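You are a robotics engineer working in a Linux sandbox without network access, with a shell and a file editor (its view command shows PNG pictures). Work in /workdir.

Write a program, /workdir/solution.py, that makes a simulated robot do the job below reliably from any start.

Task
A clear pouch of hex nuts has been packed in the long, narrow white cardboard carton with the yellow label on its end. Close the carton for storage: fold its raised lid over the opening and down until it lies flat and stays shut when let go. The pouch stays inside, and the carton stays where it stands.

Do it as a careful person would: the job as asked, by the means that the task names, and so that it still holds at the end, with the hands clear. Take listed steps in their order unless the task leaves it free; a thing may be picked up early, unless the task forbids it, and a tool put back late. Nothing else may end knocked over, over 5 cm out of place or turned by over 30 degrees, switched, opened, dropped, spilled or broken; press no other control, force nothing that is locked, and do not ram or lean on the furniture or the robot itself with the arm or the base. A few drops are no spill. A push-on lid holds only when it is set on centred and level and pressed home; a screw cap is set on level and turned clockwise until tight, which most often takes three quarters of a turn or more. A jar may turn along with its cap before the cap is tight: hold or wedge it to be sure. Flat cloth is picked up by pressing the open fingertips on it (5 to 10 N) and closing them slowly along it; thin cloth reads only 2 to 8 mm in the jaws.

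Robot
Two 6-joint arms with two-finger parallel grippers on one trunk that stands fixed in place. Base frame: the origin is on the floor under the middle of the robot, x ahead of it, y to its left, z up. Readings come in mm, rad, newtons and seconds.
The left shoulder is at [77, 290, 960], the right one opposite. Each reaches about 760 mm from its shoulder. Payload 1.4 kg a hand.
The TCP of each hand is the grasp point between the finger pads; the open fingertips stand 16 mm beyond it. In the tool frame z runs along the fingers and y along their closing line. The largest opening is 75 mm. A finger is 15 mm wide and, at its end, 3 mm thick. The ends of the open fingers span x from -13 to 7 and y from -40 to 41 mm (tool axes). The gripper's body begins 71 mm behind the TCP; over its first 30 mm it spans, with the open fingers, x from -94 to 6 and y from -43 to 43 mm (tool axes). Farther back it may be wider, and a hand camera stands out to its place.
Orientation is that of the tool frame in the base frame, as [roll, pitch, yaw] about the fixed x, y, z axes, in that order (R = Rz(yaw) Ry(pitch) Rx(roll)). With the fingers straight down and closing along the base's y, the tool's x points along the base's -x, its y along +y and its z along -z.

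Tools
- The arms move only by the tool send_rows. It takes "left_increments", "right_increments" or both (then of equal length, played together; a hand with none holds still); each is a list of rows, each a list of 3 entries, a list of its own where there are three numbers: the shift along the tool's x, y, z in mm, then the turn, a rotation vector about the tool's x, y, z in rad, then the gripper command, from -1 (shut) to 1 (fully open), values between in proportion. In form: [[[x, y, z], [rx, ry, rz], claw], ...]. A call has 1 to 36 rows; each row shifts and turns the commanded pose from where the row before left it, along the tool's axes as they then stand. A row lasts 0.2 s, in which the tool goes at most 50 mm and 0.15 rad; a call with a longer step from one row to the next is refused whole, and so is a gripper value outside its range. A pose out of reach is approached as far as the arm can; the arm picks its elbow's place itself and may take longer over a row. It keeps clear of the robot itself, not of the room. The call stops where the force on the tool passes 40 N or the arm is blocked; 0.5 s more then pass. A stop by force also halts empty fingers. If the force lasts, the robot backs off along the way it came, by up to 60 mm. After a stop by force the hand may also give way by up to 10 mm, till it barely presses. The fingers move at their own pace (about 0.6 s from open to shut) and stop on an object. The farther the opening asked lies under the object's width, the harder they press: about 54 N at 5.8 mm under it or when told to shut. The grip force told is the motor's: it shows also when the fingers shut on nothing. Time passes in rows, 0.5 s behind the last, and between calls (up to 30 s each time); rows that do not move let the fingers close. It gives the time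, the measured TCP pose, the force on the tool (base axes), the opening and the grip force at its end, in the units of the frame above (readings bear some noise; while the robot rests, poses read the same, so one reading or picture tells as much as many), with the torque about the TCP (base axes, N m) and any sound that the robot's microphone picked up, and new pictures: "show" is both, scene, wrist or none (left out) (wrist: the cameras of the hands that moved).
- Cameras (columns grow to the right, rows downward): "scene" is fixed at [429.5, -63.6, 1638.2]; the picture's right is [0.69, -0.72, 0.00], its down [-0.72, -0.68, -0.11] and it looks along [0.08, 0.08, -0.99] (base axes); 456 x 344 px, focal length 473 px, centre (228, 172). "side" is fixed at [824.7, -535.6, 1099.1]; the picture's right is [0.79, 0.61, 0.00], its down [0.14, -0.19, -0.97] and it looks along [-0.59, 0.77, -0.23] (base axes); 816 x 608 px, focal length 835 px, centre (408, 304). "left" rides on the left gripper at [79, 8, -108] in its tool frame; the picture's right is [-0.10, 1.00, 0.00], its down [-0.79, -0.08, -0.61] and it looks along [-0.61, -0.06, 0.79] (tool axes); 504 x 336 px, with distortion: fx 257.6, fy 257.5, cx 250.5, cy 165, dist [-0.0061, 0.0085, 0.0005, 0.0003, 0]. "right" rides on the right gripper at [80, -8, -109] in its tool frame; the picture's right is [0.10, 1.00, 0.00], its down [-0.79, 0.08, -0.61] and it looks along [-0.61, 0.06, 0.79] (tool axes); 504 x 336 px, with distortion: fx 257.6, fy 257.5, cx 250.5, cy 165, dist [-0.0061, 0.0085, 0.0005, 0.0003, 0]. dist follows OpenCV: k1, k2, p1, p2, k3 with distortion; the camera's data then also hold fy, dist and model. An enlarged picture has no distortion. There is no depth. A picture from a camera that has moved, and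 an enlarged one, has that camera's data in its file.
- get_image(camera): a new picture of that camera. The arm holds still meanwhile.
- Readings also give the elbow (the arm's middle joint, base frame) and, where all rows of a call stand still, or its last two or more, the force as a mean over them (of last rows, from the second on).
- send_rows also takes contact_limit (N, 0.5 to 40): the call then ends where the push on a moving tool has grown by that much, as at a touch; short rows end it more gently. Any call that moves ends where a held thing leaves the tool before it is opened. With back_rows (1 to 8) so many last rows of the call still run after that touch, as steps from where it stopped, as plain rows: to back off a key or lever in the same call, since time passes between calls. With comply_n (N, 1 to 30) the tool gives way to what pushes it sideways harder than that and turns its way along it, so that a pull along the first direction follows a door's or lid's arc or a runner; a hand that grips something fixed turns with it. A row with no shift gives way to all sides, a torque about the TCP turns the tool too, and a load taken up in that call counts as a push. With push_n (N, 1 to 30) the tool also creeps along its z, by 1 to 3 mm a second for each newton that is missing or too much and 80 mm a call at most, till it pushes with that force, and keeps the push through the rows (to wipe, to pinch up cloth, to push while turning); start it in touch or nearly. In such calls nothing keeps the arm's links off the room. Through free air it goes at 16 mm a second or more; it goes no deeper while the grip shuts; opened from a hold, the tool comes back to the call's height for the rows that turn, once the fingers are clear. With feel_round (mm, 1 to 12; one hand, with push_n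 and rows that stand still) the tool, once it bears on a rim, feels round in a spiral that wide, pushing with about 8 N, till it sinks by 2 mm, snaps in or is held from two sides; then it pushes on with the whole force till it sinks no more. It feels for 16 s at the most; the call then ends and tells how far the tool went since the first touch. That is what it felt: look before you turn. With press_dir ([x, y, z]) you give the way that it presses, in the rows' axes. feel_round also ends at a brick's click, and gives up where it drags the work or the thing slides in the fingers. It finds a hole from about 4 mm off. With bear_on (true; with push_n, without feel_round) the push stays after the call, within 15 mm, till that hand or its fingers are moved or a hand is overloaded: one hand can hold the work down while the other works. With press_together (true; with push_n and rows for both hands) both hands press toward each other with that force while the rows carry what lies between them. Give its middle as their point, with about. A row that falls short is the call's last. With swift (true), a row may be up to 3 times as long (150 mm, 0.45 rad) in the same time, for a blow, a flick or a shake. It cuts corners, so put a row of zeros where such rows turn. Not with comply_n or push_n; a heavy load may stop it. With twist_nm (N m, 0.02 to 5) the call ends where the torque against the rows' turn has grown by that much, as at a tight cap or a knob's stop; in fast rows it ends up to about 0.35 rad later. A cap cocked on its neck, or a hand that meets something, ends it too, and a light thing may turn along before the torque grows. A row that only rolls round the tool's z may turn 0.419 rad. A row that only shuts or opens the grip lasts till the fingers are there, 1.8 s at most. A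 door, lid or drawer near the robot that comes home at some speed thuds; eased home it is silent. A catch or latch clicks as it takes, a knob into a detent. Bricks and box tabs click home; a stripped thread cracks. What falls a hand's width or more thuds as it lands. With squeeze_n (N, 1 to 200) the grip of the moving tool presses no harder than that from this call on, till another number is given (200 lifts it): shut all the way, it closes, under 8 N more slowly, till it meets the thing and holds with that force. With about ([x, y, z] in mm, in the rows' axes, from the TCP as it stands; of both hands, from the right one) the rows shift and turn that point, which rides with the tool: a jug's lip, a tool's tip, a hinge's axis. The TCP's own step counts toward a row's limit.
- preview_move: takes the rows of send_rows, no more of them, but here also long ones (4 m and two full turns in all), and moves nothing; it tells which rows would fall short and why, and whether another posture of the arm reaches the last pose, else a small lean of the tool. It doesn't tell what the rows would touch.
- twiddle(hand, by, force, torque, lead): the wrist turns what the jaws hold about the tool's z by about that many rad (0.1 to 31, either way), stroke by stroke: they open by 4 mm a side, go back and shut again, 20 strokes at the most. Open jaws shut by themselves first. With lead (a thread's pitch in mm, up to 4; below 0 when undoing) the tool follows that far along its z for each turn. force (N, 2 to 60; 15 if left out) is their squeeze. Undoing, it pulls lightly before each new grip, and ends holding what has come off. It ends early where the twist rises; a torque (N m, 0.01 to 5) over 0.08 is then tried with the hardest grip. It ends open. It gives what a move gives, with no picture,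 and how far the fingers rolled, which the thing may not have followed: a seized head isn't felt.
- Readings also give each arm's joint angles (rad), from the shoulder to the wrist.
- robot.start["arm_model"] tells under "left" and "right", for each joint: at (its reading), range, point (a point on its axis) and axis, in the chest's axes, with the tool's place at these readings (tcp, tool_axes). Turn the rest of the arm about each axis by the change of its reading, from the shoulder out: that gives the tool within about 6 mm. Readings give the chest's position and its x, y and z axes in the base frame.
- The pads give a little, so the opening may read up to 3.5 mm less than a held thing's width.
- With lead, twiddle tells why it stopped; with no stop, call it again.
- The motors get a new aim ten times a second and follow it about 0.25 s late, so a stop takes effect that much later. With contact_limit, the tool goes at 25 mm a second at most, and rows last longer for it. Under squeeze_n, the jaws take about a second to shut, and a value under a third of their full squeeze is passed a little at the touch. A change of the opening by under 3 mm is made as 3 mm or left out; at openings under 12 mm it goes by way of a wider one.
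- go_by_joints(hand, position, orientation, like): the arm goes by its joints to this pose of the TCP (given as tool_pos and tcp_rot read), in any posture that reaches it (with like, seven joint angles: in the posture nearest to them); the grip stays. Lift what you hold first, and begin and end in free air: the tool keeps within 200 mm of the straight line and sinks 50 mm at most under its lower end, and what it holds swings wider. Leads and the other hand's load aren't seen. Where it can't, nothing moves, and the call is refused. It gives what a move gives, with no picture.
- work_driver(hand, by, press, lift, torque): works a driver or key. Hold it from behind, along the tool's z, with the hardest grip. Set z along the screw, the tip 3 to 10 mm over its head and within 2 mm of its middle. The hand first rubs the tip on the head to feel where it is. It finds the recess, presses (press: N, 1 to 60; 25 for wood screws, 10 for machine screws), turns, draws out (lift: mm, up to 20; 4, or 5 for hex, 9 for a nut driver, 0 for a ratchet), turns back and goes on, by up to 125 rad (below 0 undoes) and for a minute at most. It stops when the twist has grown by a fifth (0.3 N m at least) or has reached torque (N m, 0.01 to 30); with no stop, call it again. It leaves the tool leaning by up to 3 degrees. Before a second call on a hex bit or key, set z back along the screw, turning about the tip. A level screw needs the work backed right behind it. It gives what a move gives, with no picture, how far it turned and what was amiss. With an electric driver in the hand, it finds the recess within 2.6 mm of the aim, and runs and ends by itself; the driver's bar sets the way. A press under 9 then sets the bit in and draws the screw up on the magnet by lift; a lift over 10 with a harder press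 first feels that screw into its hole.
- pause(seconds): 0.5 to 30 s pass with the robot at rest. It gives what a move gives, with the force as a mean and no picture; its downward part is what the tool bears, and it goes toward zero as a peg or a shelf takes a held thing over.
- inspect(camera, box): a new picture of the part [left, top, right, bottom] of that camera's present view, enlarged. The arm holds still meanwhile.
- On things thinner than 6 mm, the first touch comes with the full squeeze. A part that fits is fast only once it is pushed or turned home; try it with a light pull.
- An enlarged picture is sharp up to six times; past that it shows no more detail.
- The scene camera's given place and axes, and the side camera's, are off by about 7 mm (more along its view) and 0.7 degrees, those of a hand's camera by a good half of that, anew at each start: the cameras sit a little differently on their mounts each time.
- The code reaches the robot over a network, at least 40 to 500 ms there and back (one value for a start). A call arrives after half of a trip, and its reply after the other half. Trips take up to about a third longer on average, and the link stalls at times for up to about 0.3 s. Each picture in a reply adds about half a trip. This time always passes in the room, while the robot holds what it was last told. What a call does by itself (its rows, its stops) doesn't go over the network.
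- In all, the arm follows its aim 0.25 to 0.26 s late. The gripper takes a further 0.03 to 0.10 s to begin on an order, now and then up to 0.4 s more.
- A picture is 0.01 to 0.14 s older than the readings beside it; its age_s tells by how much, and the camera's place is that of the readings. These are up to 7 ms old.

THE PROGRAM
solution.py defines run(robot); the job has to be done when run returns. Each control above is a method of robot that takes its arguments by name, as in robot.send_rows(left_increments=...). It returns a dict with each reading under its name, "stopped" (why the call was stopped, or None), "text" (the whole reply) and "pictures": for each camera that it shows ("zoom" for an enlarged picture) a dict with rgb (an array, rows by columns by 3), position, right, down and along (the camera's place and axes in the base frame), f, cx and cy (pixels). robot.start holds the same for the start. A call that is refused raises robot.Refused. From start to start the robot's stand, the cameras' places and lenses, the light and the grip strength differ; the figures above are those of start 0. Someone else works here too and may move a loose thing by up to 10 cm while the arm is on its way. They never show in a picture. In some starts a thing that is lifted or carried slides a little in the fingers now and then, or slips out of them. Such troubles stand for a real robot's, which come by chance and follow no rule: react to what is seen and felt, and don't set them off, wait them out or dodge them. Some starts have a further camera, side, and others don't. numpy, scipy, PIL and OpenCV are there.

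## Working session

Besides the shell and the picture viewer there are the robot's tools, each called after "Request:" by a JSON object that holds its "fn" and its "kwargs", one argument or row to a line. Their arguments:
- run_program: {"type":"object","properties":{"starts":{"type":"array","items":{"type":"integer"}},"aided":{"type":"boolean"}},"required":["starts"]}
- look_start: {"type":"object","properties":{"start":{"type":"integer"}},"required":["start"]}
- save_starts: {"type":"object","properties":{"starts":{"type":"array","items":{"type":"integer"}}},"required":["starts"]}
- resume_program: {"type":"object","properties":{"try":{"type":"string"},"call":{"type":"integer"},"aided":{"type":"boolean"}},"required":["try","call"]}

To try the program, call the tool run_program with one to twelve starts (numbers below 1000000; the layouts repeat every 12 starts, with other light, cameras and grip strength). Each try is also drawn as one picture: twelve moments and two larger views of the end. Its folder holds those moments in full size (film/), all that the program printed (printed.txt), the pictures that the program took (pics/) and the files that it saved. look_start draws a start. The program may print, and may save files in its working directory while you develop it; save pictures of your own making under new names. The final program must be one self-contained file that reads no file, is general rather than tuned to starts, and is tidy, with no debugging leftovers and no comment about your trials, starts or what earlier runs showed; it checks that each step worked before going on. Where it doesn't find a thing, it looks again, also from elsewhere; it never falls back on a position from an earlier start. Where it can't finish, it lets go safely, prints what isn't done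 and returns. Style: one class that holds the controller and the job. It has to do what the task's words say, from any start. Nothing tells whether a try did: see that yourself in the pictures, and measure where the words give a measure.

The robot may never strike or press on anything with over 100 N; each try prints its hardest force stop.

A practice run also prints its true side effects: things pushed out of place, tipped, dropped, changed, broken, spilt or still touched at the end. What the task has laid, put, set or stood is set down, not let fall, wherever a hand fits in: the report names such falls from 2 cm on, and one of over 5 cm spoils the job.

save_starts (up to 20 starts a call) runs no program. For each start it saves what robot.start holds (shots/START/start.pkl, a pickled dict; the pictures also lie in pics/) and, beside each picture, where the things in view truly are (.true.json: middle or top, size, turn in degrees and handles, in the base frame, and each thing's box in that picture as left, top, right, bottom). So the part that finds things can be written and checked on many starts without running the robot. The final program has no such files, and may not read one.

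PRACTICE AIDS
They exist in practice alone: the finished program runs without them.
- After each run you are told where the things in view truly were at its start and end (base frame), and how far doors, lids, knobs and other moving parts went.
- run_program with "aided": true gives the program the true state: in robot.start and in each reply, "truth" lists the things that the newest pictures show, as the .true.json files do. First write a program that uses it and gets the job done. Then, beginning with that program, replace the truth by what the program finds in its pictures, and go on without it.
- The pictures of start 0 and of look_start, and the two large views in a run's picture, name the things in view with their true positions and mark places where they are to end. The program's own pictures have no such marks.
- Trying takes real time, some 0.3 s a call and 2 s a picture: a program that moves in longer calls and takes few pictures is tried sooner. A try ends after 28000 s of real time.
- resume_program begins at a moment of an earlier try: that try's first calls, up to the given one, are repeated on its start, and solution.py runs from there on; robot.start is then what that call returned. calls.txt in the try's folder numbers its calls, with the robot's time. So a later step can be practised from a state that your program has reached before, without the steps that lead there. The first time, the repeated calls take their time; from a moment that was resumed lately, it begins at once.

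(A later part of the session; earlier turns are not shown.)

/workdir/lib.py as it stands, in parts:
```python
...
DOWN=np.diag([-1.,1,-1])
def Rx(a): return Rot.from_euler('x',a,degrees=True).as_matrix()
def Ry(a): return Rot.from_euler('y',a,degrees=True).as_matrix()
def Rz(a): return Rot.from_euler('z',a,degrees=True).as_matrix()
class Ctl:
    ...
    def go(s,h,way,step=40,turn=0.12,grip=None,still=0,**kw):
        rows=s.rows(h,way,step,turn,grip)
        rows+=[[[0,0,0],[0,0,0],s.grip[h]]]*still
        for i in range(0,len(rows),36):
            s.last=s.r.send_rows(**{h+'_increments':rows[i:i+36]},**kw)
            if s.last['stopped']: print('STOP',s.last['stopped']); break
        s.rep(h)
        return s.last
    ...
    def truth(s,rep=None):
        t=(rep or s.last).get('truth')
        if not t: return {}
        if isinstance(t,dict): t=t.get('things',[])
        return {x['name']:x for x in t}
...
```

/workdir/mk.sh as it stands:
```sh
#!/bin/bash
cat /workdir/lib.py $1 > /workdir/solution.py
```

Request:
{"fn": "run_program", "kwargs": {
  "starts": [0,1,5],
  "aided": true
}}

```text
start 0: the program ran to its end; ended at 58 s after 30 calls; force stops 0; side effects: none; picture: runs/006_start0/film.png
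truly, at the start (base frame, mm): carton lid middle [591.0, -5.0, 844.0], turned to 110.0 degrees (shut 0.0, open 240.0); gun lever middle [504.0, 123.0, 753.0], turned to -0.0 degrees (shut 0.0, open 20.0); green tie wire middle [505.0, 71.0, 758.0]; red marked die middle [491.0, -237.0, 757.0], turned -90.0 degrees; wire hook middle [529.0, 163.0, 751.0], turned -56.0 degrees; outer fold of the carton lid middle [589.0, 1.0, 891.0], turned to 0.7 degrees (shut -58.0, open 150.0); termination gun middle [522.0, 127.0, 753.0], turned -90.0 degrees; orange marked die middle [491.0, -273.0, 757.0], turned -90.0 degrees; red jumper wire middle [531.0, -89.0, 745.0]; crimp tool handle middle [539.0, -217.0, 759.0], turned to -0.0 degrees (shut 0.0, open 13.0); clamp screw middle [547.0, 251.0, 756.0], turned to -0.0 degrees (shut 0.0, open 360.0); yellow marked die middle [490.0, -348.0, 757.0], turned -90.0 degrees; crimp gauge middle [566.0, -240.0, 753.0], turned -84.0 degrees; phone carton middle [593.0, -71.0, 775.0], turned -90.0 degrees; crimp tool case middle [527.0, -306.0, 755.0], turned -90.0 degrees; locator die middle [482.0, -387.0, 757.0], turned -90.0 degrees
truly, at the end (base frame, mm): carton lid middle [589.0, -51.0, 808.0], turned to 0.1 degrees (shut 0.0, open 240.0); yellow marked die middle [490.0, -348.0, 757.0], turned -90.0 degrees; locator die middle [482.0, -387.0, 757.0], turned -90.0 degrees; orange marked die middle [491.0, -273.0, 757.0], turned -90.0 degrees; red marked die middle [491.0, -237.0, 757.0], turned -90.0 degrees; spare screw packet middle [517.0, -422.0, 757.0], turned -90.0 degrees; crimp tool case middle [527.0, -306.0, 755.0], turned -90.0 degrees; small hex key middle [493.0, -452.0, 752.0], turned -90.0 degrees; clamp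 screw middle [547.0, 251.0, 756.0], turned to -0.0 degrees (shut 0.0, open 360.0); wire hook middle [529.0, 163.0, 751.0], turned -56.0 degrees; crimp tool handle middle [539.0, -218.0, 759.0], turned to -0.0 degrees (shut 0.0, open 13.0); gun lever middle [504.0, 123.0, 753.0], turned to -0.0 degrees (shut 0.0, open 20.0); crimp ram middle [555.0, -405.0, 758.0], slid to -0.0 (shut 0.0, open 4.0); crimp tool middle [572.0, -305.0, 759.0], turned -90.0 degrees; crimp gauge middle [566.0, -240.0, 753.0], turned -84.0 degrees; green tie wire middle [505.0, 71.0, 758.0]
truly, parts that move: carton lid turns from 0 (shut) to 240 (open) degrees: 110 at the start, 0.1 to 110 on the way, 0.1 at the end; gun lever turns from 0 (shut) to 20 (open) degrees: -0 at the start, -0 to -0 on the way, -0 at the end; outer fold of the carton lid turns from -58 (shut) to 150 (open) degrees: 0.7 at the start, -58.5 to 0.7 on the way, -58.5 at the end; crimp tool handle turns from 0 (shut) to 13 (open) degrees: -0 at the start, -0 to -0 on the way, -0 at the end; clamp screw turns from 0 (shut) to 360 (open) degrees: -0 at the start, -0 to -0 on the way, -0 at the end; crimp ram slides from 0 (shut) to 4 (open) mm: -0 at the start, -0 to -0 on the way, -0 at the end; gun lever turns from 0 (shut) to 20 (open) degrees: -0 at the start, -0 to -0 on the way, -0 at the end; gun lever turns from 0 (shut) to 20 (open) degrees: -0 at the start, -0 to -0 on the way, -0 at the end
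.0]), 'outer ': (-55.5, [592.0, -3.0, 885.0])}
    heard: thud
t26.6 left cmd [530.5  -4.4 877.9] err [-0.6 -2.3  5. ] rerr [-0.6 -0.3 -0.2] F [-4.0, 2.2, 0.3] gap 74.5 {'carton': (97.4, [592.0, -13.0, 808.0]), 'outer ': (-55.5, [592.0, -3.0, 885.0])}
C2 {'carton': (97.4, [592.0, -13.0, 808.0]), 'outer ': (-55.5, [592.0, -3.0, 885.0])}
t29.9 left cmd [415.   -6.  881.9] err [ 0.1  0.8 -5.7] rerr [ 0.9  1.1 -0.4] F [5.2, -4.4, -0.2] gap 74.5 {'carton': (97.4, [592.0, -13.0, 808.0]), 'outer ': (-55.5, [592.0, -3.0, 885.0])}
B2 {'carton': (97.4, [592.0, -13.0, 808.0]), 'outer ': (-55.5, [592.0, -3.0, 885.0])}
t33.3 left cmd [408.3  32.2 874.5] err [-1.9 -0.5 -4.4] rerr [0.6 0.9 0.4] F [2.6, -2.5, -0.7] gap 0.0 {'carton': (97.4, [592.0, -13.0, 808.0]), 'outer ': (-55.5, [592.0, -3.0, 885.0])}
t35.5 left cmd [543.3  32.2 874.5] err [-1.6 -1.4  4.9] rerr [-0.4 -0.5  0.1] F [-6.7, 2.6, -0.3] gap 0.0 {'carton': (97.4, [592.0, -13.0, 808.0]), 'outer ': (-55.5, [592.0, -3.0, 885.0])}
t40.7 left cmd [543.3 -75.2 847.9] err [-1.3  2.7  2.9] rerr [ 0.1  0.2 -0.1] F [-8.7, 9.7, 0.6] gap 0.0 {'carton': (0.9, [592.0, -13.0, 808.0]), 'outer ': (-55.1, [586.0, -90.0, 809.0])}
t42.3 left cmd [543.3 -80.1 842.8] err [0.  2.3 4.4] rerr [-0.   0.1 -0.2] F [-6.8, 6.1, 0.6] gap 0.0 {'carton': (0.9, [592.0, -13.0, 808.0]), 'outer ': (-55.1, [586.0, -90.0, 809.0])}
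t45.9 left cmd [543.3 -80.1 814.8] err [ 6.5 -4.1 23.2] rerr [-1.5 -2.  -0.1] F [-0.1, 0.5, 3.5] gap 0.0 {'carton': (0.1, [592.0, -14.0, 808.0]), 'outer ': (-58.5, [587.0, -91.0, 808.0])}
    heard: thud
t48.3 left cmd [543.3 -80.1 912.8] err [ -0.1   2.6 -14.6] rerr [ 0.8  0.9 -0.1] F [0.2, 1.5, -3.3] gap 0.0 {'carton': (0.1, [591.0, -13.0, 808.0]), 'outer ': (-58.5, [586.0, -90.0, 808.0])}
t50.1 left cmd [415.   -6.  881.9] err [ 1.2  1.1 -3.6] rerr [ 0.6  0.5 -0. ] F [3.4, -3.9, -0.9] gap 75.1 {'carton': (0.1, [591.0, -13.0, 808.0]), 'outer ': (-58.5, [586.0, -90.0, 808.0])}
B3 {'carton': (0.1, [591.0, -13.0, 808.0]), 'outer ': (-58.5, [586.0, -90.0, 808.0])}
t52.8 left cmd [360.   -5.9 957.4] err [0.5 0.1 2.1] rerr [-0.1 -0.4 -0.2] F [-0.8, 1.9, -1.1] gap 75.1 {'carton': (0.1, [591.0, -13.0, 808.0]), 'outer ': (-58.5, [586.0, -90.0, 808.0])}
A3 {'carton': (0.1, [591.0, -13.0, 808.0]), 'outer ': (-58.5, [586.0, -90.0, 808.0])}
t56.5 left cmd [ 290.  300. 1000.] err [ 4.1 -0.8  1.1] rerr [ 0.1 -0.3  0.1] F [3.9, -1.4, 1.5] gap 75.1 {'carton': (0.1, [591.0, -13.0, 808.0])}
park3 {'carton': (0.1, [591.0, -13.0, 808.0])}

start 1: the program ran to its end; ended at 56 s after 27 calls; force stops 0; side effects: none; picture: runs/006_start1/film.png
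truly, at the start (base frame, mm): carton lid middle [641.0, 95.0, 844.0], turned to 110.0 degrees (shut 0.0, open 240.0); red marked die middle [541.0, -137.0, 757.0], turned -90.0 degrees; orange marked die middle [541.0, -173.0, 757.0], turned -90.0 degrees; yellow marked die middle [540.0, -248.0, 757.0], turned -90.0 degrees; green tie wire middle [555.0, 171.0, 758.0]; gun lever middle [554.0, 223.0, 753.0], turned to -0.0 degrees (shut 0.0, open 20.0); locator die middle [532.0, -287.0, 757.0], turned -90.0 degrees; crimp tool handle middle [589.0, -118.0, 759.0], turned to -0.0 degrees (shut 0.0, open 13.0); crimp tool case middle [577.0, -206.0, 755.0], turned -90.0 degrees; outer fold of the carton lid middle [639.0, 101.0, 891.0], turned to 0.7 degrees (shut -58.0, open 150.0); wire hook middle [579.0, 263.0, 751.0], turned -56.0 degrees; termination gun middle [572.0, 227.0, 753.0], turned -90.0 degrees; crimp gauge middle [616.0, -140.0, 753.0], turned -84.0 degrees; red jumper wire middle [581.0, 11.0, 745.0]; spare screw packet middle [567.0, -322.0, 757.0], turned -90.0 degrees; crimp tool middle [622.0, -205.0, 759.0], turned -90.0 degrees
truly, at the end (base frame, mm): carton lid middle [641.0, 42.0, 808.0], turned to 0.1 degrees (shut 0.0, open 240.0); locator die middle [532.0, -287.0, 757.0], turned -90.0 degrees; yellow marked die middle [540.0, -248.0, 757.0], turned -90.0 degrees; small hex key middle [543.0, -352.0, 752.0], turned -90.0 degrees; spare screw packet middle [567.0, -322.0, 757.0], turned -90.0 degrees; gun lever middle [554.0, 223.0, 753.0], turned to -0.0 degrees (shut 0.0, open 20.0); wire hook middle [579.0, 263.0, 751.0], turned -56.0 degrees; green tie wire middle [555.0, 171.0, 758.0]; orange marked die middle [541.0,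 -173.0, 757.0], turned -90.0 degrees; clamp screw middle [597.0, 351.0, 756.0], turned to -0.0 degrees (shut 0.0, open 360.0); crimp ram middle [605.0, -305.0, 758.0], slid to -0.0 (shut 0.0, open 4.0); red marked die middle [541.0, -137.0, 757.0], turned -90.0 degrees; crimp tool case middle [577.0, -206.0, 755.0], turned -90.0 degrees; termination gun middle [572.0, 227.0, 753.0], turned -90.0 degrees; crimp tool middle [622.0, -205.0, 759.0], turned -90.0 degrees; crimp tool handle middle [589.0, -118.0, 759.0], turned to -0.0 degrees (shut 0.0, open 13.0)
truly, parts that move: carton lid turns from 0 (shut) to 240 (open) degrees: 110 at the start, 0.1 to 110 on the way, 0.1 at the end; gun lever turns from 0 (shut) to 20 (open) degrees: -0 at the start, -0 to -0 on the way, -0 at the end; crimp tool handle turns from 0 (shut) to 13 (open) degrees: -0 at the start, -0 to -0 on the way, -0 at the end; outer fold of the carton lid turns from -58 (shut) to 150 (open) degrees: 0.7 at the start, -58.5 to 0.7 on the way, -58.5 at the end; crimp ram slides from 0 (shut) to 4 (open) mm: -0 at the start, -0 to -0 on the way, -0 at the end; clamp screw turns from 0 (shut) to 360 (open) degrees: -0 at the start, -0 to -0 on the way, -0 at the end; gun lever turns from 0 (shut) to 20 (open) degrees: -0 at the start, -0 to -0 on the way, -0 at the end; gun lever turns from 0 (shut) to 20 (open) degrees: -0 at the start, -0 to -0 on the way, -0 at the end
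.0, [641.0, 80.0, 808.0]), 'outer ': (-56.7, [640.0, 100.0, 883.0])}
t23.7 left cmd [581.1  95.1 878.1] err [-1.6 -0.6  4.4] rerr [-0.2 -0.6 -0.1] F [-4.4, 1.7, -0.8] gap 75.0 {'carton': (104.9, [641.0, 80.0, 808.0]), 'outer ': (-56.7, [640.0, 100.0, 883.0])}
C2 {'carton': (104.9, [641.0, 80.0, 808.0]), 'outer ': (-56.7, [640.0, 100.0, 883.0])}
t27.2 left cmd [465.   94.  881.9] err [-0.4  0.6 -4.2] rerr [ 0.3  1.1 -0.1] F [4.5, -2.1, -0.4] gap 75.0 {'carton': (104.9, [641.0, 80.0, 808.0]), 'outer ': (-56.7, [640.0, 100.0, 883.0])}
B2 {'carton': (104.9, [641.0, 80.0, 808.0]), 'outer ': (-56.7, [640.0, 100.0, 883.0])}
t30.7 left cmd [458.3 132.2 874.5] err [-0.4 -0.9 -3. ] rerr [0.3 0.5 0.3] F [3.9, -1.0, -0.1] gap 0.0 {'carton': (104.9, [641.0, 80.0, 808.0]), 'outer ': (-56.7, [640.0, 100.0, 883.0])}
t33.0 left cmd [593.3 132.2 874.5] err [-3.3 -2.   4.2] rerr [-0.1 -0.7  0.3] F [-8.9, 1.5, 0.6] gap 0.0 {'carton': (104.9, [641.0, 80.0, 808.0]), 'outer ': (-56.7, [640.0, 100.0, 883.0])}
t38.3 left cmd [593.3  24.8 847.9] err [-3.2  2.9  3.6] rerr [ 0.1  0.  -0.2] F [-6.1, 3.5, 0.4] gap 0.0 {'carton': (0.8, [641.0, 80.0, 808.0]), 'outer ': (-55.5, [642.0, 2.0, 809.0])}
t40.0 left cmd [593.3  19.9 842.8] err [-2.4  2.2  3.4] rerr [ 0.1 -0.  -0.1] F [-7.5, 4.9, 1.3] gap 0.0 {'carton': (0.8, [641.0, 80.0, 808.0]), 'outer ': (-55.5, [642.0, 2.0, 809.0])}
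t43.6 left cmd [593.3  19.9 814.8] err [ 5.3 -2.2 20.2] rerr [-0.9 -2.  -0.1] F [-0.6, -0.4, 3.4] gap 0.0 {'carton': (0.1, [641.0, 80.0, 808.0]), 'outer ': (-58.5, [642.0, 2.0, 808.0])}
    heard: thud, thud
t46.1 left cmd [593.3  19.9 912.8] err [ -2.    1.4 -13.3] rerr [ 0.5  1.  -0.1] F [-5.2, 2.7, -3.4] gap 0.0 {'carton': (0.1, [640.0, 80.0, 808.0]), 'outer ': (-58.5, [641.0, 3.0, 808.0])}
t48.0 left cmd [465.   94.  881.9] err [ 0.   0.2 -2.7] rerr [ 0.2  0.7 -0.4] F [6.9, -3.0, -0.5] gap 75.0 {'carton': (0.1, [640.0, 80.0, 808.0]), 'outer ': (-58.5, [641.0, 3.0, 808.0])}
B3 {'carton': (0.1, [640.0, 80.0, 808.0]), 'outer ': (-58.5, [641.0, 3.0, 808.0])}
t51.3 left cmd [410.   94.1 957.4] err [-1.8  3.   1.9] rerr [ 0.  -0.1  0.1] F [-5.6, 4.1, -2.5] gap 75.0 {'carton': (0.1, [640.0, 80.0, 808.0]), 'outer ': (-58.5, [641.0, 3.0, 808.0])}
A3 {'carton': (0.1, [640.0, 80.0, 808.0]), 'outer ': (-58.5, [641.0, 3.0, 808.0])}
t54.9 left cmd [ 290.  300. 1000.] err [ 0.5 -0.3  1.4] rerr [ 0.2 -0.3 -0.1] F [4.3, -1.7, 3.2] gap 75.0 {'carton': (0.1, [640.0, 80.0, 808.0])}
park3 {'carton': (0.1, [640.0, 80.0, 808.0])}

start 5: the program ran to its end; ended at 50 s after 28 calls; force stops 0; side effects: none; picture: runs/006_start5/film.png
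truly, at the start (base frame, mm): carton lid middle [591.0, 45.0, 844.0], turned to 110.0 degrees (shut 0.0, open 240.0); green tie wire middle [505.0, 121.0, 758.0]; gun lever middle [504.0, 173.0, 753.0], turned to -0.0 degrees (shut 0.0, open 20.0); outer fold of the carton lid middle [589.0, 51.0, 891.0], turned to 0.7 degrees (shut -58.0, open 150.0); wire hook middle [529.0, 213.0, 751.0], turned -56.0 degrees; termination gun middle [522.0, 177.0, 753.0], turned -90.0 degrees; red marked die middle [491.0, -187.0, 757.0], turned -90.0 degrees; red jumper wire middle [531.0, -39.0, 745.0]; clamp screw middle [547.0, 301.0, 756.0], turned to -0.0 degrees (shut 0.0, open 360.0); orange marked die middle [491.0, -223.0, 757.0], turned -90.0 degrees; phone carton middle [593.0, -21.0, 775.0], turned -90.0 degrees; crimp tool handle middle [539.0, -167.0, 759.0], turned to -0.0 degrees (shut 0.0, open 13.0); yellow marked die middle [490.0, -298.0, 757.0], turned -90.0 degrees; gun lever middle [643.0, 184.0, 753.0], turned to -0.0 degrees (shut 0.0, open 20.0); crimp tool case middle [527.0, -255.0, 755.0], turned -90.0 degrees; bench clamp middle [618.0, 297.0, 757.0], turned -90.0 degrees
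truly, at the end (base frame, mm): carton lid middle [591.0, -8.0, 808.0], turned to 0.1 degrees (shut 0.0, open 240.0); locator die middle [482.0, -337.0, 757.0], turned -90.0 degrees; yellow marked die middle [490.0, -298.0, 757.0], turned -90.0 degrees; small hex key middle [493.0, -402.0, 752.0], turned -90.0 degrees; orange marked die middle [491.0, -223.0, 757.0], turned -90.0 degrees; spare screw packet middle [517.0, -372.0, 757.0], turned -90.0 degrees; gun lever middle [504.0, 173.0, 753.0], turned to -0.0 degrees (shut 0.0, open 20.0); red marked die middle [491.0, -187.0, 757.0], turned -90.0 degrees; wire hook middle [529.0, 213.0, 751.0], turned -56.0 degrees; clamp screw middle [547.0, 301.0, 756.0], turned to -0.0 degrees (shut 0.0, open 360.0); crimp tool case middle [527.0, -256.0, 755.0], turned -90.0 degrees; crimp ram middle [555.0, -354.0, 758.0], slid to -0.0 (shut 0.0, open 4.0); green tie wire middle [505.0, 121.0, 758.0]; termination gun middle [522.0, 177.0, 753.0], turned -90.0 degrees; crimp tool middle [572.0, -255.0, 759.0], turned -90.0 degrees; crimp tool handle middle [539.0, -167.0, 759.0], turned to -0.0 degrees (shut 0.0, open 13.0)
truly, parts that move: carton lid turns from 0 (shut) to 240 (open) degrees: 110 at the start, 0.1 to 110 on the way, 0.1 at the end; gun lever turns from 0 (shut) to 20 (open) degrees: -0 at the start, -0 to -0 on the way, -0 at the end; outer fold of the carton lid turns from -58 (shut) to 150 (open) degrees: 0.7 at the start, -58.5 to 0.7 on the way, -58.5 at the end; clamp screw turns from 0 (shut) to 360 (open) degrees: -0 at the start, -0 to -0 on the way, -0 at the end; crimp tool handle turns from 0 (shut) to 13 (open) degrees: -0 at the start, -0 to -0 on the way, -0 at the end; gun lever turns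 from 0 (shut) to 20 (open) degrees: -0 at the start, -0 to -0 on the way, -0 at the end; gun lever turns from 0 (shut) to 20 (open) degrees: -0 at the start, -0 to -0 on the way, -0 at the end; crimp ram slides from 0 (shut) to 4 (open) mm: -0 at the start, -0 to -0 on the way, -0 at the end
808.0]), 'outer ': (-56.5, [590.0, 48.0, 883.0])}
    heard: thud
t21.8 left cmd [531.1  46.9 879.8] err [-0.5 -3.   2.2] rerr [-0.2 -0.2 -0.1] F [-4.1, 3.0, -1.6] gap 75.1 {'carton': (103.4, [591.0, 30.0, 808.0]), 'outer ': (-56.5, [590.0, 48.0, 883.0])}
C2 {'carton': (103.4, [591.0, 30.0, 808.0]), 'outer ': (-56.5, [590.0, 48.0, 883.0])}
t24.6 left cmd [415.   45.  881.9] err [-0.1 -0.5 -4. ] rerr [ 0.3  1.1 -0.2] F [5.4, -2.8, -0.9] gap 75.1 {'carton': (103.4, [591.0, 30.0, 808.0]), 'outer ': (-56.5, [590.0, 48.0, 883.0])}
B2 {'carton': (103.4, [591.0, 30.0, 808.0]), 'outer ': (-56.5, [590.0, 48.0, 883.0])}
t27.5 left cmd [408.3  83.2 874.5] err [-0.9 -2.8 -2.2] rerr [0.2 0.4 0.3] F [1.5, -2.9, -0.7] gap 0.0 {'carton': (103.4, [591.0, 30.0, 808.0]), 'outer ': (-56.5, [590.0, 48.0, 883.0])}
t29.6 left cmd [543.3  83.2 874.5] err [-1.1  0.1  2. ] rerr [-0.3 -0.6  0.2] F [-7.6, 2.9, -0.8] gap 0.0 {'carton': (103.4, [591.0, 30.0, 808.0]), 'outer ': (-56.5, [590.0, 48.0, 883.0])}
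t34.6 left cmd [543.3 -24.2 847.9] err [-1.9  1.7  2. ] rerr [-0.   0.1 -0.2] F [-3.7, 2.2, 0.5] gap 0.0 {'carton': (0.8, [591.0, 30.0, 808.0]), 'outer ': (-55.6, [592.0, -48.0, 809.0])}
t35.9 left cmd [543.3 -29.1 842.8] err [-1.6  1.7  2.7] rerr [-0.   0.1 -0.2] F [-4.7, 4.5, 0.8] gap 0.0 {'carton': (0.8, [591.0, 30.0, 808.0]), 'outer ': (-55.6, [592.0, -48.0, 809.0])}
t39.4 left cmd [543.3 -29.1 814.8] err [ 2.9 -2.3 14. ] rerr [-0.9 -1.1 -0.2] F [1.0, 0.2, 2.2] gap 0.0 {'carton': (0.1, [591.0, 30.0, 808.0]), 'outer ': (-58.5, [592.0, -48.0, 808.0])}
    heard: thud
t41.5 left cmd [543.3 -29.1 912.8] err [ -1.    0.3 -13.3] rerr [ 0.4  0.8 -0.3] F [-0.5, 1.3, -2.7] gap 0.0 {'carton': (0.1, [590.0, 30.0, 808.0]), 'outer ': (-58.5, [591.0, -47.0, 808.0])}
t43.1 left cmd [415.   45.  881.9] err [-1.4 -1.1 -4. ] rerr [ 0.5  0.7 -0.4] F [5.4, -3.7, -0.6] gap 75.1 {'carton': (0.1, [590.0, 30.0, 808.0]), 'outer ': (-58.5, [591.0, -47.0, 808.0])}
B3 {'carton': (0.1, [590.0, 30.0, 808.0]), 'outer ': (-58.5, [591.0, -47.0, 808.0])}
t45.5 left cmd [360.   45.1 957.4] err [-2.   0.7  0.3] rerr [ 0.1 -0.2 -0.4] F [-4.3, 4.3, -2.4] gap 75.1 {'carton': (0.1, [590.0, 30.0, 808.0]), 'outer ': (-58.5, [591.0, -47.0, 808.0])}
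A3 {'carton': (0.1, [590.0, 30.0, 808.0]), 'outer ': (-58.5, [591.0, -47.0, 808.0])}
t48.5 left cmd [ 290.  300. 1000.] err [ 2.4  0.2 -1.1] rerr [ 0.2 -0.3  0.1] F [2.2, -0.7, 2.2] gap 75.1 {'carton': (0.1, [590.0, 30.0, 808.0])}
park3 {'carton': (0.1, [590.0, 30.0, 808.0])}
```

```bash
cd /workdir; cat > tmp/show.py <<'E'
import pickle,sys,cv2,numpy as np
rows=[]
for run in sys.argv[1:]:
    L=dict(pickle.load(open(f'runs/{run}/log.pkl','rb')))
    rows.append(np.hstack([L[t]['pictures']['left']['rgb'] for t in('A','B','C','B3')]))
    rows.append(np.hstack([L[t]['pictures']['left']['rgb'] for t in('pinched','C2','B2','A3')])) if run==sys.argv[1] else None
cv2.imwrite('tmp/t.png',np.vstack(rows)[:,:,::-1])
E
python3 tmp/show.py 006_start0 006_start1 006_start5
```

```text
(no output)
```

View /workdir/tmp/t.png

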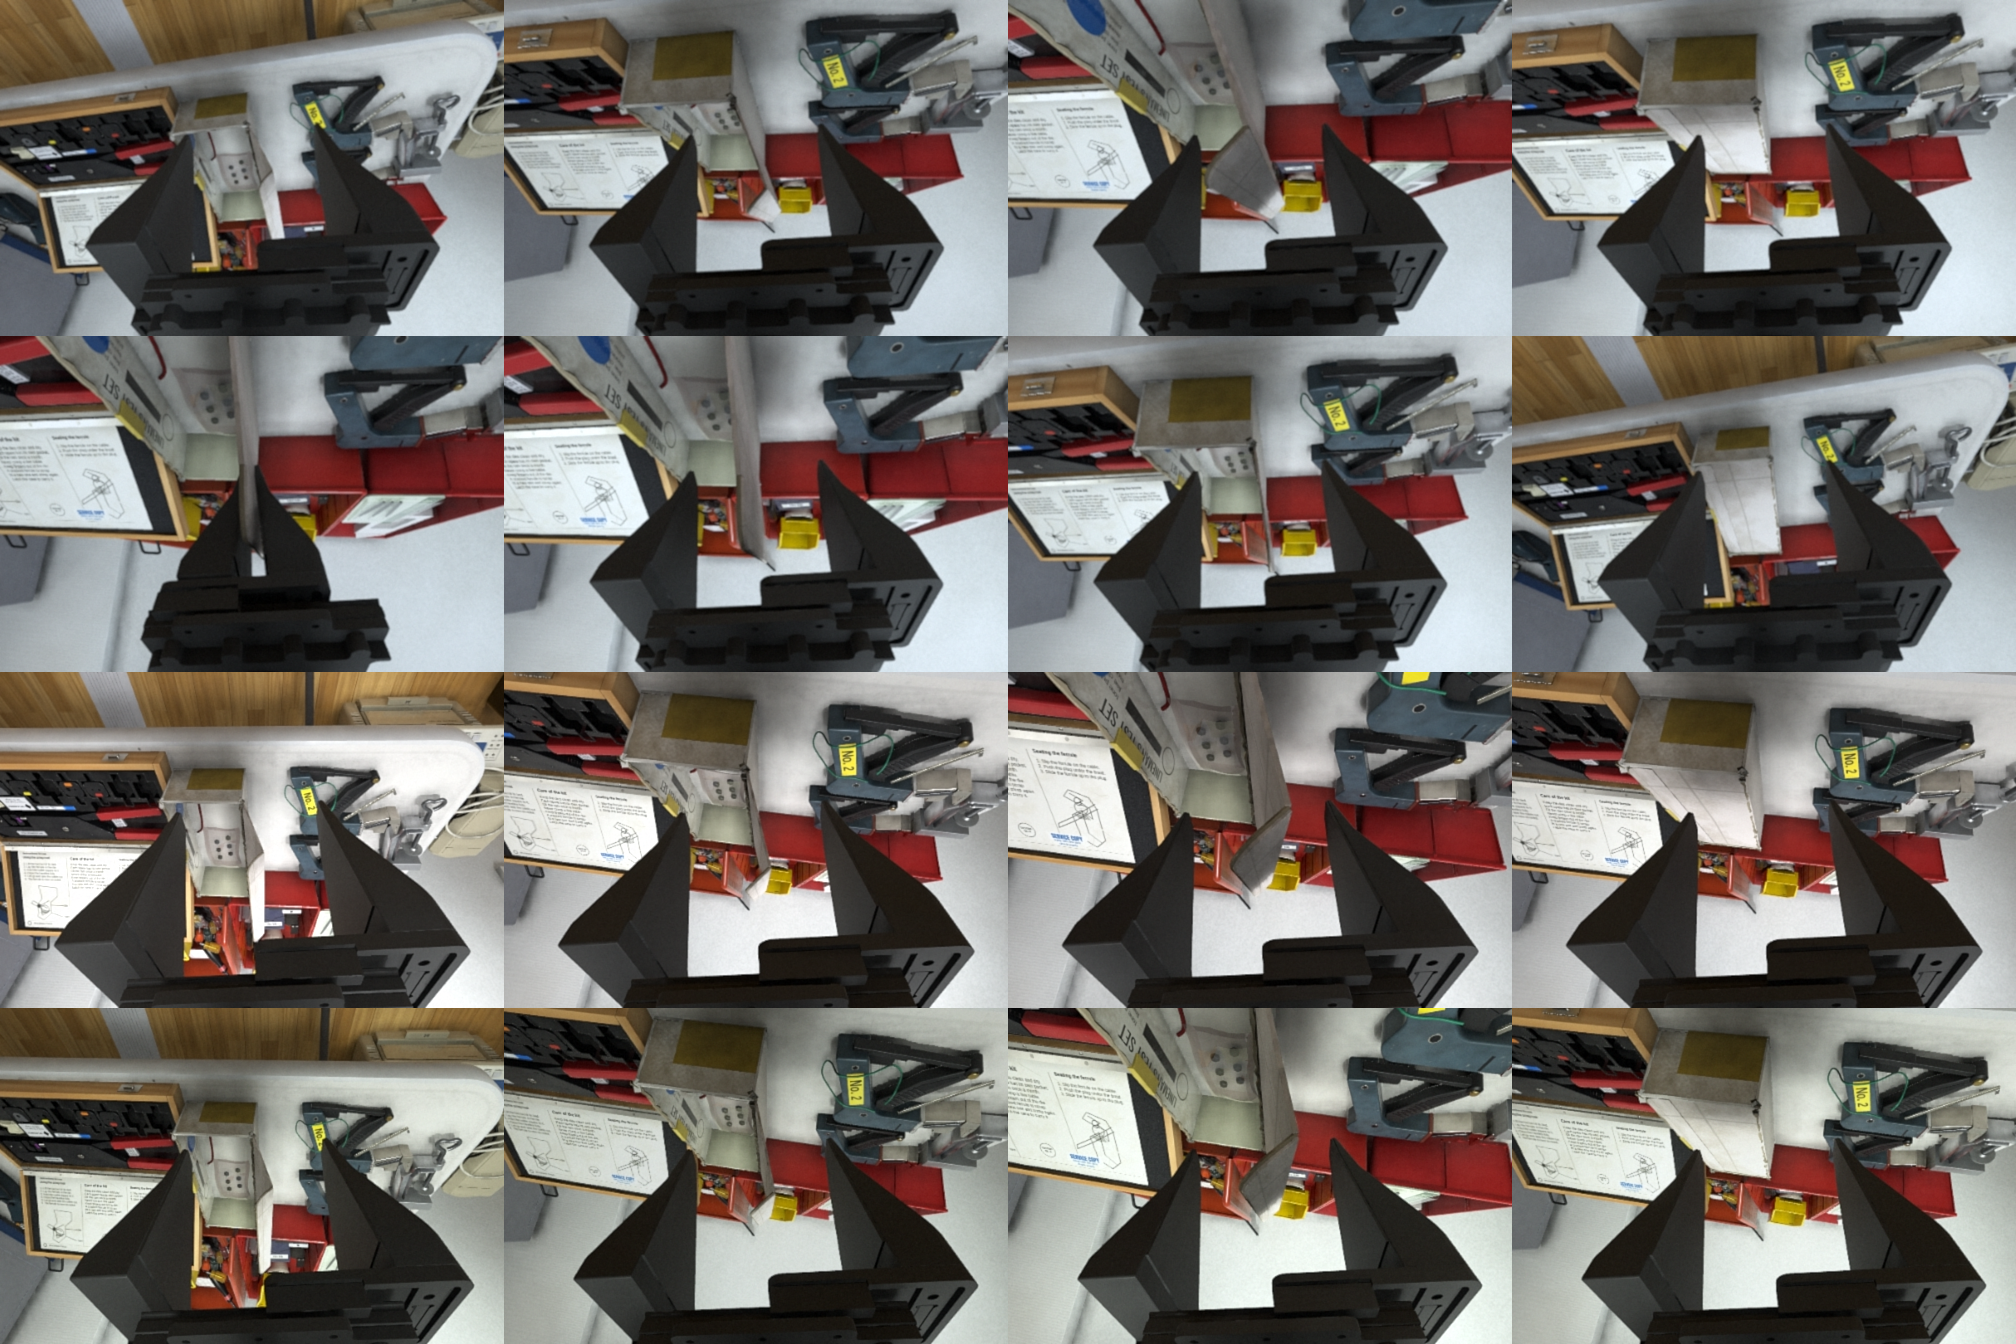

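```bash
cd /workdir; cat > tmp/e6.py <<'E'
def run(robot):
    c=Ctl(robot); log=[]
    def keep(tag,r):
        log.append((tag,{k:v for k,v in r.items() if k!='arm_model'})); pickle.dump(log,open('log.pkl','wb'))
    T=c.truth(); piv=np.array(T['carton lid']['pivot'])
    c.rep=lambda h:None
    def look(tag,h,P,half):
        c.last=robot.get_image(camera=h); keep(tag,c.last)
        p=c.last['pictures'][h]
        d=np.array(P)-p['position']; z=d@p['along']
        u=p['cx']+p['f']*(d@p['right'])/z; v=p['cy']+p['f']*(d@p['down'])/z
        hw=half*p['f']/z; H,W=p['rgb'].shape[:2]
        keep(tag+'z',robot.inspect(camera=h,box=[int(max(0,u-hw)),int(max(0,v-hw*.67)),int(min(W,u+hw)),int(min(H,v+hw*.67))]))
    c.go('right',[([290,-330,1000],Rz(-10)@DOWN@Ry(-10))])
    c.go('left',[([290,300,1000],DOWN@Ry(-10))])
    look('scene','scene',piv+[0,-35,0],190)
    look('side','side',piv+[0,-35,10],190)
    def P(u,r,tilt,al=100):
        Q=Rx(90-al); return piv+Q@np.array([u,0,r]),Q@DOWN@Ry(-tilt)
    c.go('left',[P(-230,150,15,95)]); look('A','left',piv+[-50,-40,0],150)
    c.go('left',[P(-175,75,40)]); look('B','left',piv+[-100,-40,10],130)
    c.go('left',[(piv+[-190,140,110],Rz(-35)@DOWN@Ry(-20))]); look('L','left',piv+[-20,0,10],190)
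    c.go('left',[([290,300,1000],DOWN@Ry(-10))])
    c.go('right',[(piv+[-190,-170,130],Rz(30)@DOWN@Ry(-12))]); look('R','right',piv+[-20,-30,10],190)
E
./mk.sh tmp/e6.py
```

```text
(no output)
```

Request:
{"fn": "run_program", "kwargs": {
  "starts": [2],
  "aided": true
}}

```text
start 2: the program ran to its end; ended at 16 s after 19 calls; force stops 0; side effects: none; picture: runs/007_start2/film.png
truly, at the start (base frame, mm): carton lid middle [591.0, 45.0, 844.0], turned to 110.0 degrees (shut 0.0, open 240.0); red marked die middle [491.0, -187.0, 757.0], turned -90.0 degrees; green tie wire middle [505.0, 121.0, 758.0]; orange marked die middle [491.0, -223.0, 757.0], turned -90.0 degrees; gun lever middle [504.0, 173.0, 753.0], turned to -0.0 degrees (shut 0.0, open 20.0); outer fold of the carton lid middle [589.0, 51.0, 891.0], turned to 0.7 degrees (shut -58.0, open 150.0); crimp tool handle middle [539.0, -167.0, 759.0], turned to -0.0 degrees (shut 0.0, open 13.0); wire hook middle [529.0, 213.0, 751.0], turned -56.0 degrees; red jumper wire middle [531.0, -39.0, 745.0]; termination gun middle [522.0, 177.0, 753.0], turned -90.0 degrees; yellow marked die middle [490.0, -298.0, 757.0], turned -90.0 degrees; crimp tool case middle [527.0, -256.0, 755.0], turned -90.0 degrees; crimp gauge middle [566.0, -190.0, 753.0], turned -84.0 degrees; locator die middle [482.0, -337.0, 757.0], turned -90.0 degrees; clamp screw middle [547.0, 301.0, 756.0], turned to -0.0 degrees (shut 0.0, open 360.0); phone carton middle [593.0, -21.0, 775.0], turned -90.0 degrees
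truly, at the end (base frame, mm): carton lid middle [591.0, 45.0, 844.0], turned to 110.0 degrees (shut 0.0, open 240.0); red marked die middle [491.0, -187.0, 757.0], turned -90.0 degrees; orange marked die middle [491.0, -223.0, 757.0], turned -90.0 degrees; crimp tool handle middle [539.0, -167.0, 759.0], turned to -0.0 degrees (shut 0.0, open 13.0); crimp tool case middle [527.0, -256.0, 755.0], turned -90.0 degrees; crimp gauge middle [566.0, -190.0, 753.0], turned -84.0 degrees; yellow marked die middle [490.0, -298.0, 757.0], turned -90.0 degrees; red jumper wire middle [531.0, -39.0, 745.0]; outer fold of the carton lid middle [589.0, 51.0, 891.0], turned to 0.7 degrees (shut -58.0, open 150.0); locator die middle [482.0, -337.0, 757.0], turned -90.0 degrees; phone carton middle [593.0, -21.0, 775.0], turned -90.0 degrees; crimp tool middle [572.0, -255.0, 759.0], turned -90.0 degrees; spare screw packet middle [517.0, -372.0, 757.0], turned -90.0 degrees; crimp ram middle [555.0, -355.0, 758.0], slid to -0.0 (shut 0.0, open 4.0); bag of nuts middle [643.0, -21.0, 750.0], turned -90.0 degrees; instruction sheet middle [686.0, -266.0, 824.0], its own corners [[741.0, -408.0, 876.0], [741.0, -124.0, 876.0], [630.0, -124.0, 772.0], [630.0, -408.0, 773.0]], 76% lying open
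truly, parts that move: carton lid turns from 0 (shut) to 240 (open) degrees: 110 at the start, 110 to 110 on the way, 110 at the end; gun lever turns from 0 (shut) to 20 (open) degrees: -0 at the start, -0 to -0 on the way, -0 at the end; outer fold of the carton lid turns from -58 (shut) to 150 (open) degrees: 0.7 at the start, 0.7 to 0.7 on the way, 0.7 at the end; crimp tool handle turns from 0 (shut) to 13 (open) degrees: -0 at the start, -0 to -0 on the way, -0 at the end; clamp screw turns from 0 (shut) to 360 (open) degrees: -0 at the start, -0 to -0 on the way, -0 at the end; crimp ram slides from 0 (shut) to 4 (open) mm: -0 at the start, -0 to -0 on the way, -0 at the end; gun lever turns from 0 (shut) to 20 (open) degrees: -0 at the start, -0 to -0 on the way, -0 at the end; gun lever turns from 0 (shut) to 20 (open) degrees: -0 at the start, -0 to -0 on the way, -0 at the end
```

```bash
cd /workdir; cat > tmp/show2.py <<'E'
import pickle,sys,cv2,numpy as np
L=dict(pickle.load(open(f'runs/007_start2/log.pkl','rb')))
ims=[]
for t in('scenez','sidez','Az','Bz','Lz','Rz'):
    p=L[t]['pictures']['zoom']; i=p['rgb']; print(t,i.shape,p['f'])
    s=2 if i.shape[1]<600 else 1
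    i=cv2.resize(i,None,fx=s,fy=s,interpolation=cv2.INTER_CUBIC)
    c=np.zeros((680,1000,3),np.uint8); c[:min(680,i.shape[0]),:min(1000,i.shape[1])]=i[:680,:1000]; ims.append(c)
cv2.imwrite('tmp/t.png',np.vstack([np.hstack(ims[k:k+2]) for k in(0,2,4)])[:,:,::-1])
E
python3 tmp/show2.py
```

```text
scenez (344, 456, 3) 988.5
sidez (608, 816, 3) 1239.2
Az (332, 504, 3) 618.0
Bz (332, 504, 3) 428.5
Lz (332, 504, 3) 487.7
Rz (332, 504, 3) 499.2
```

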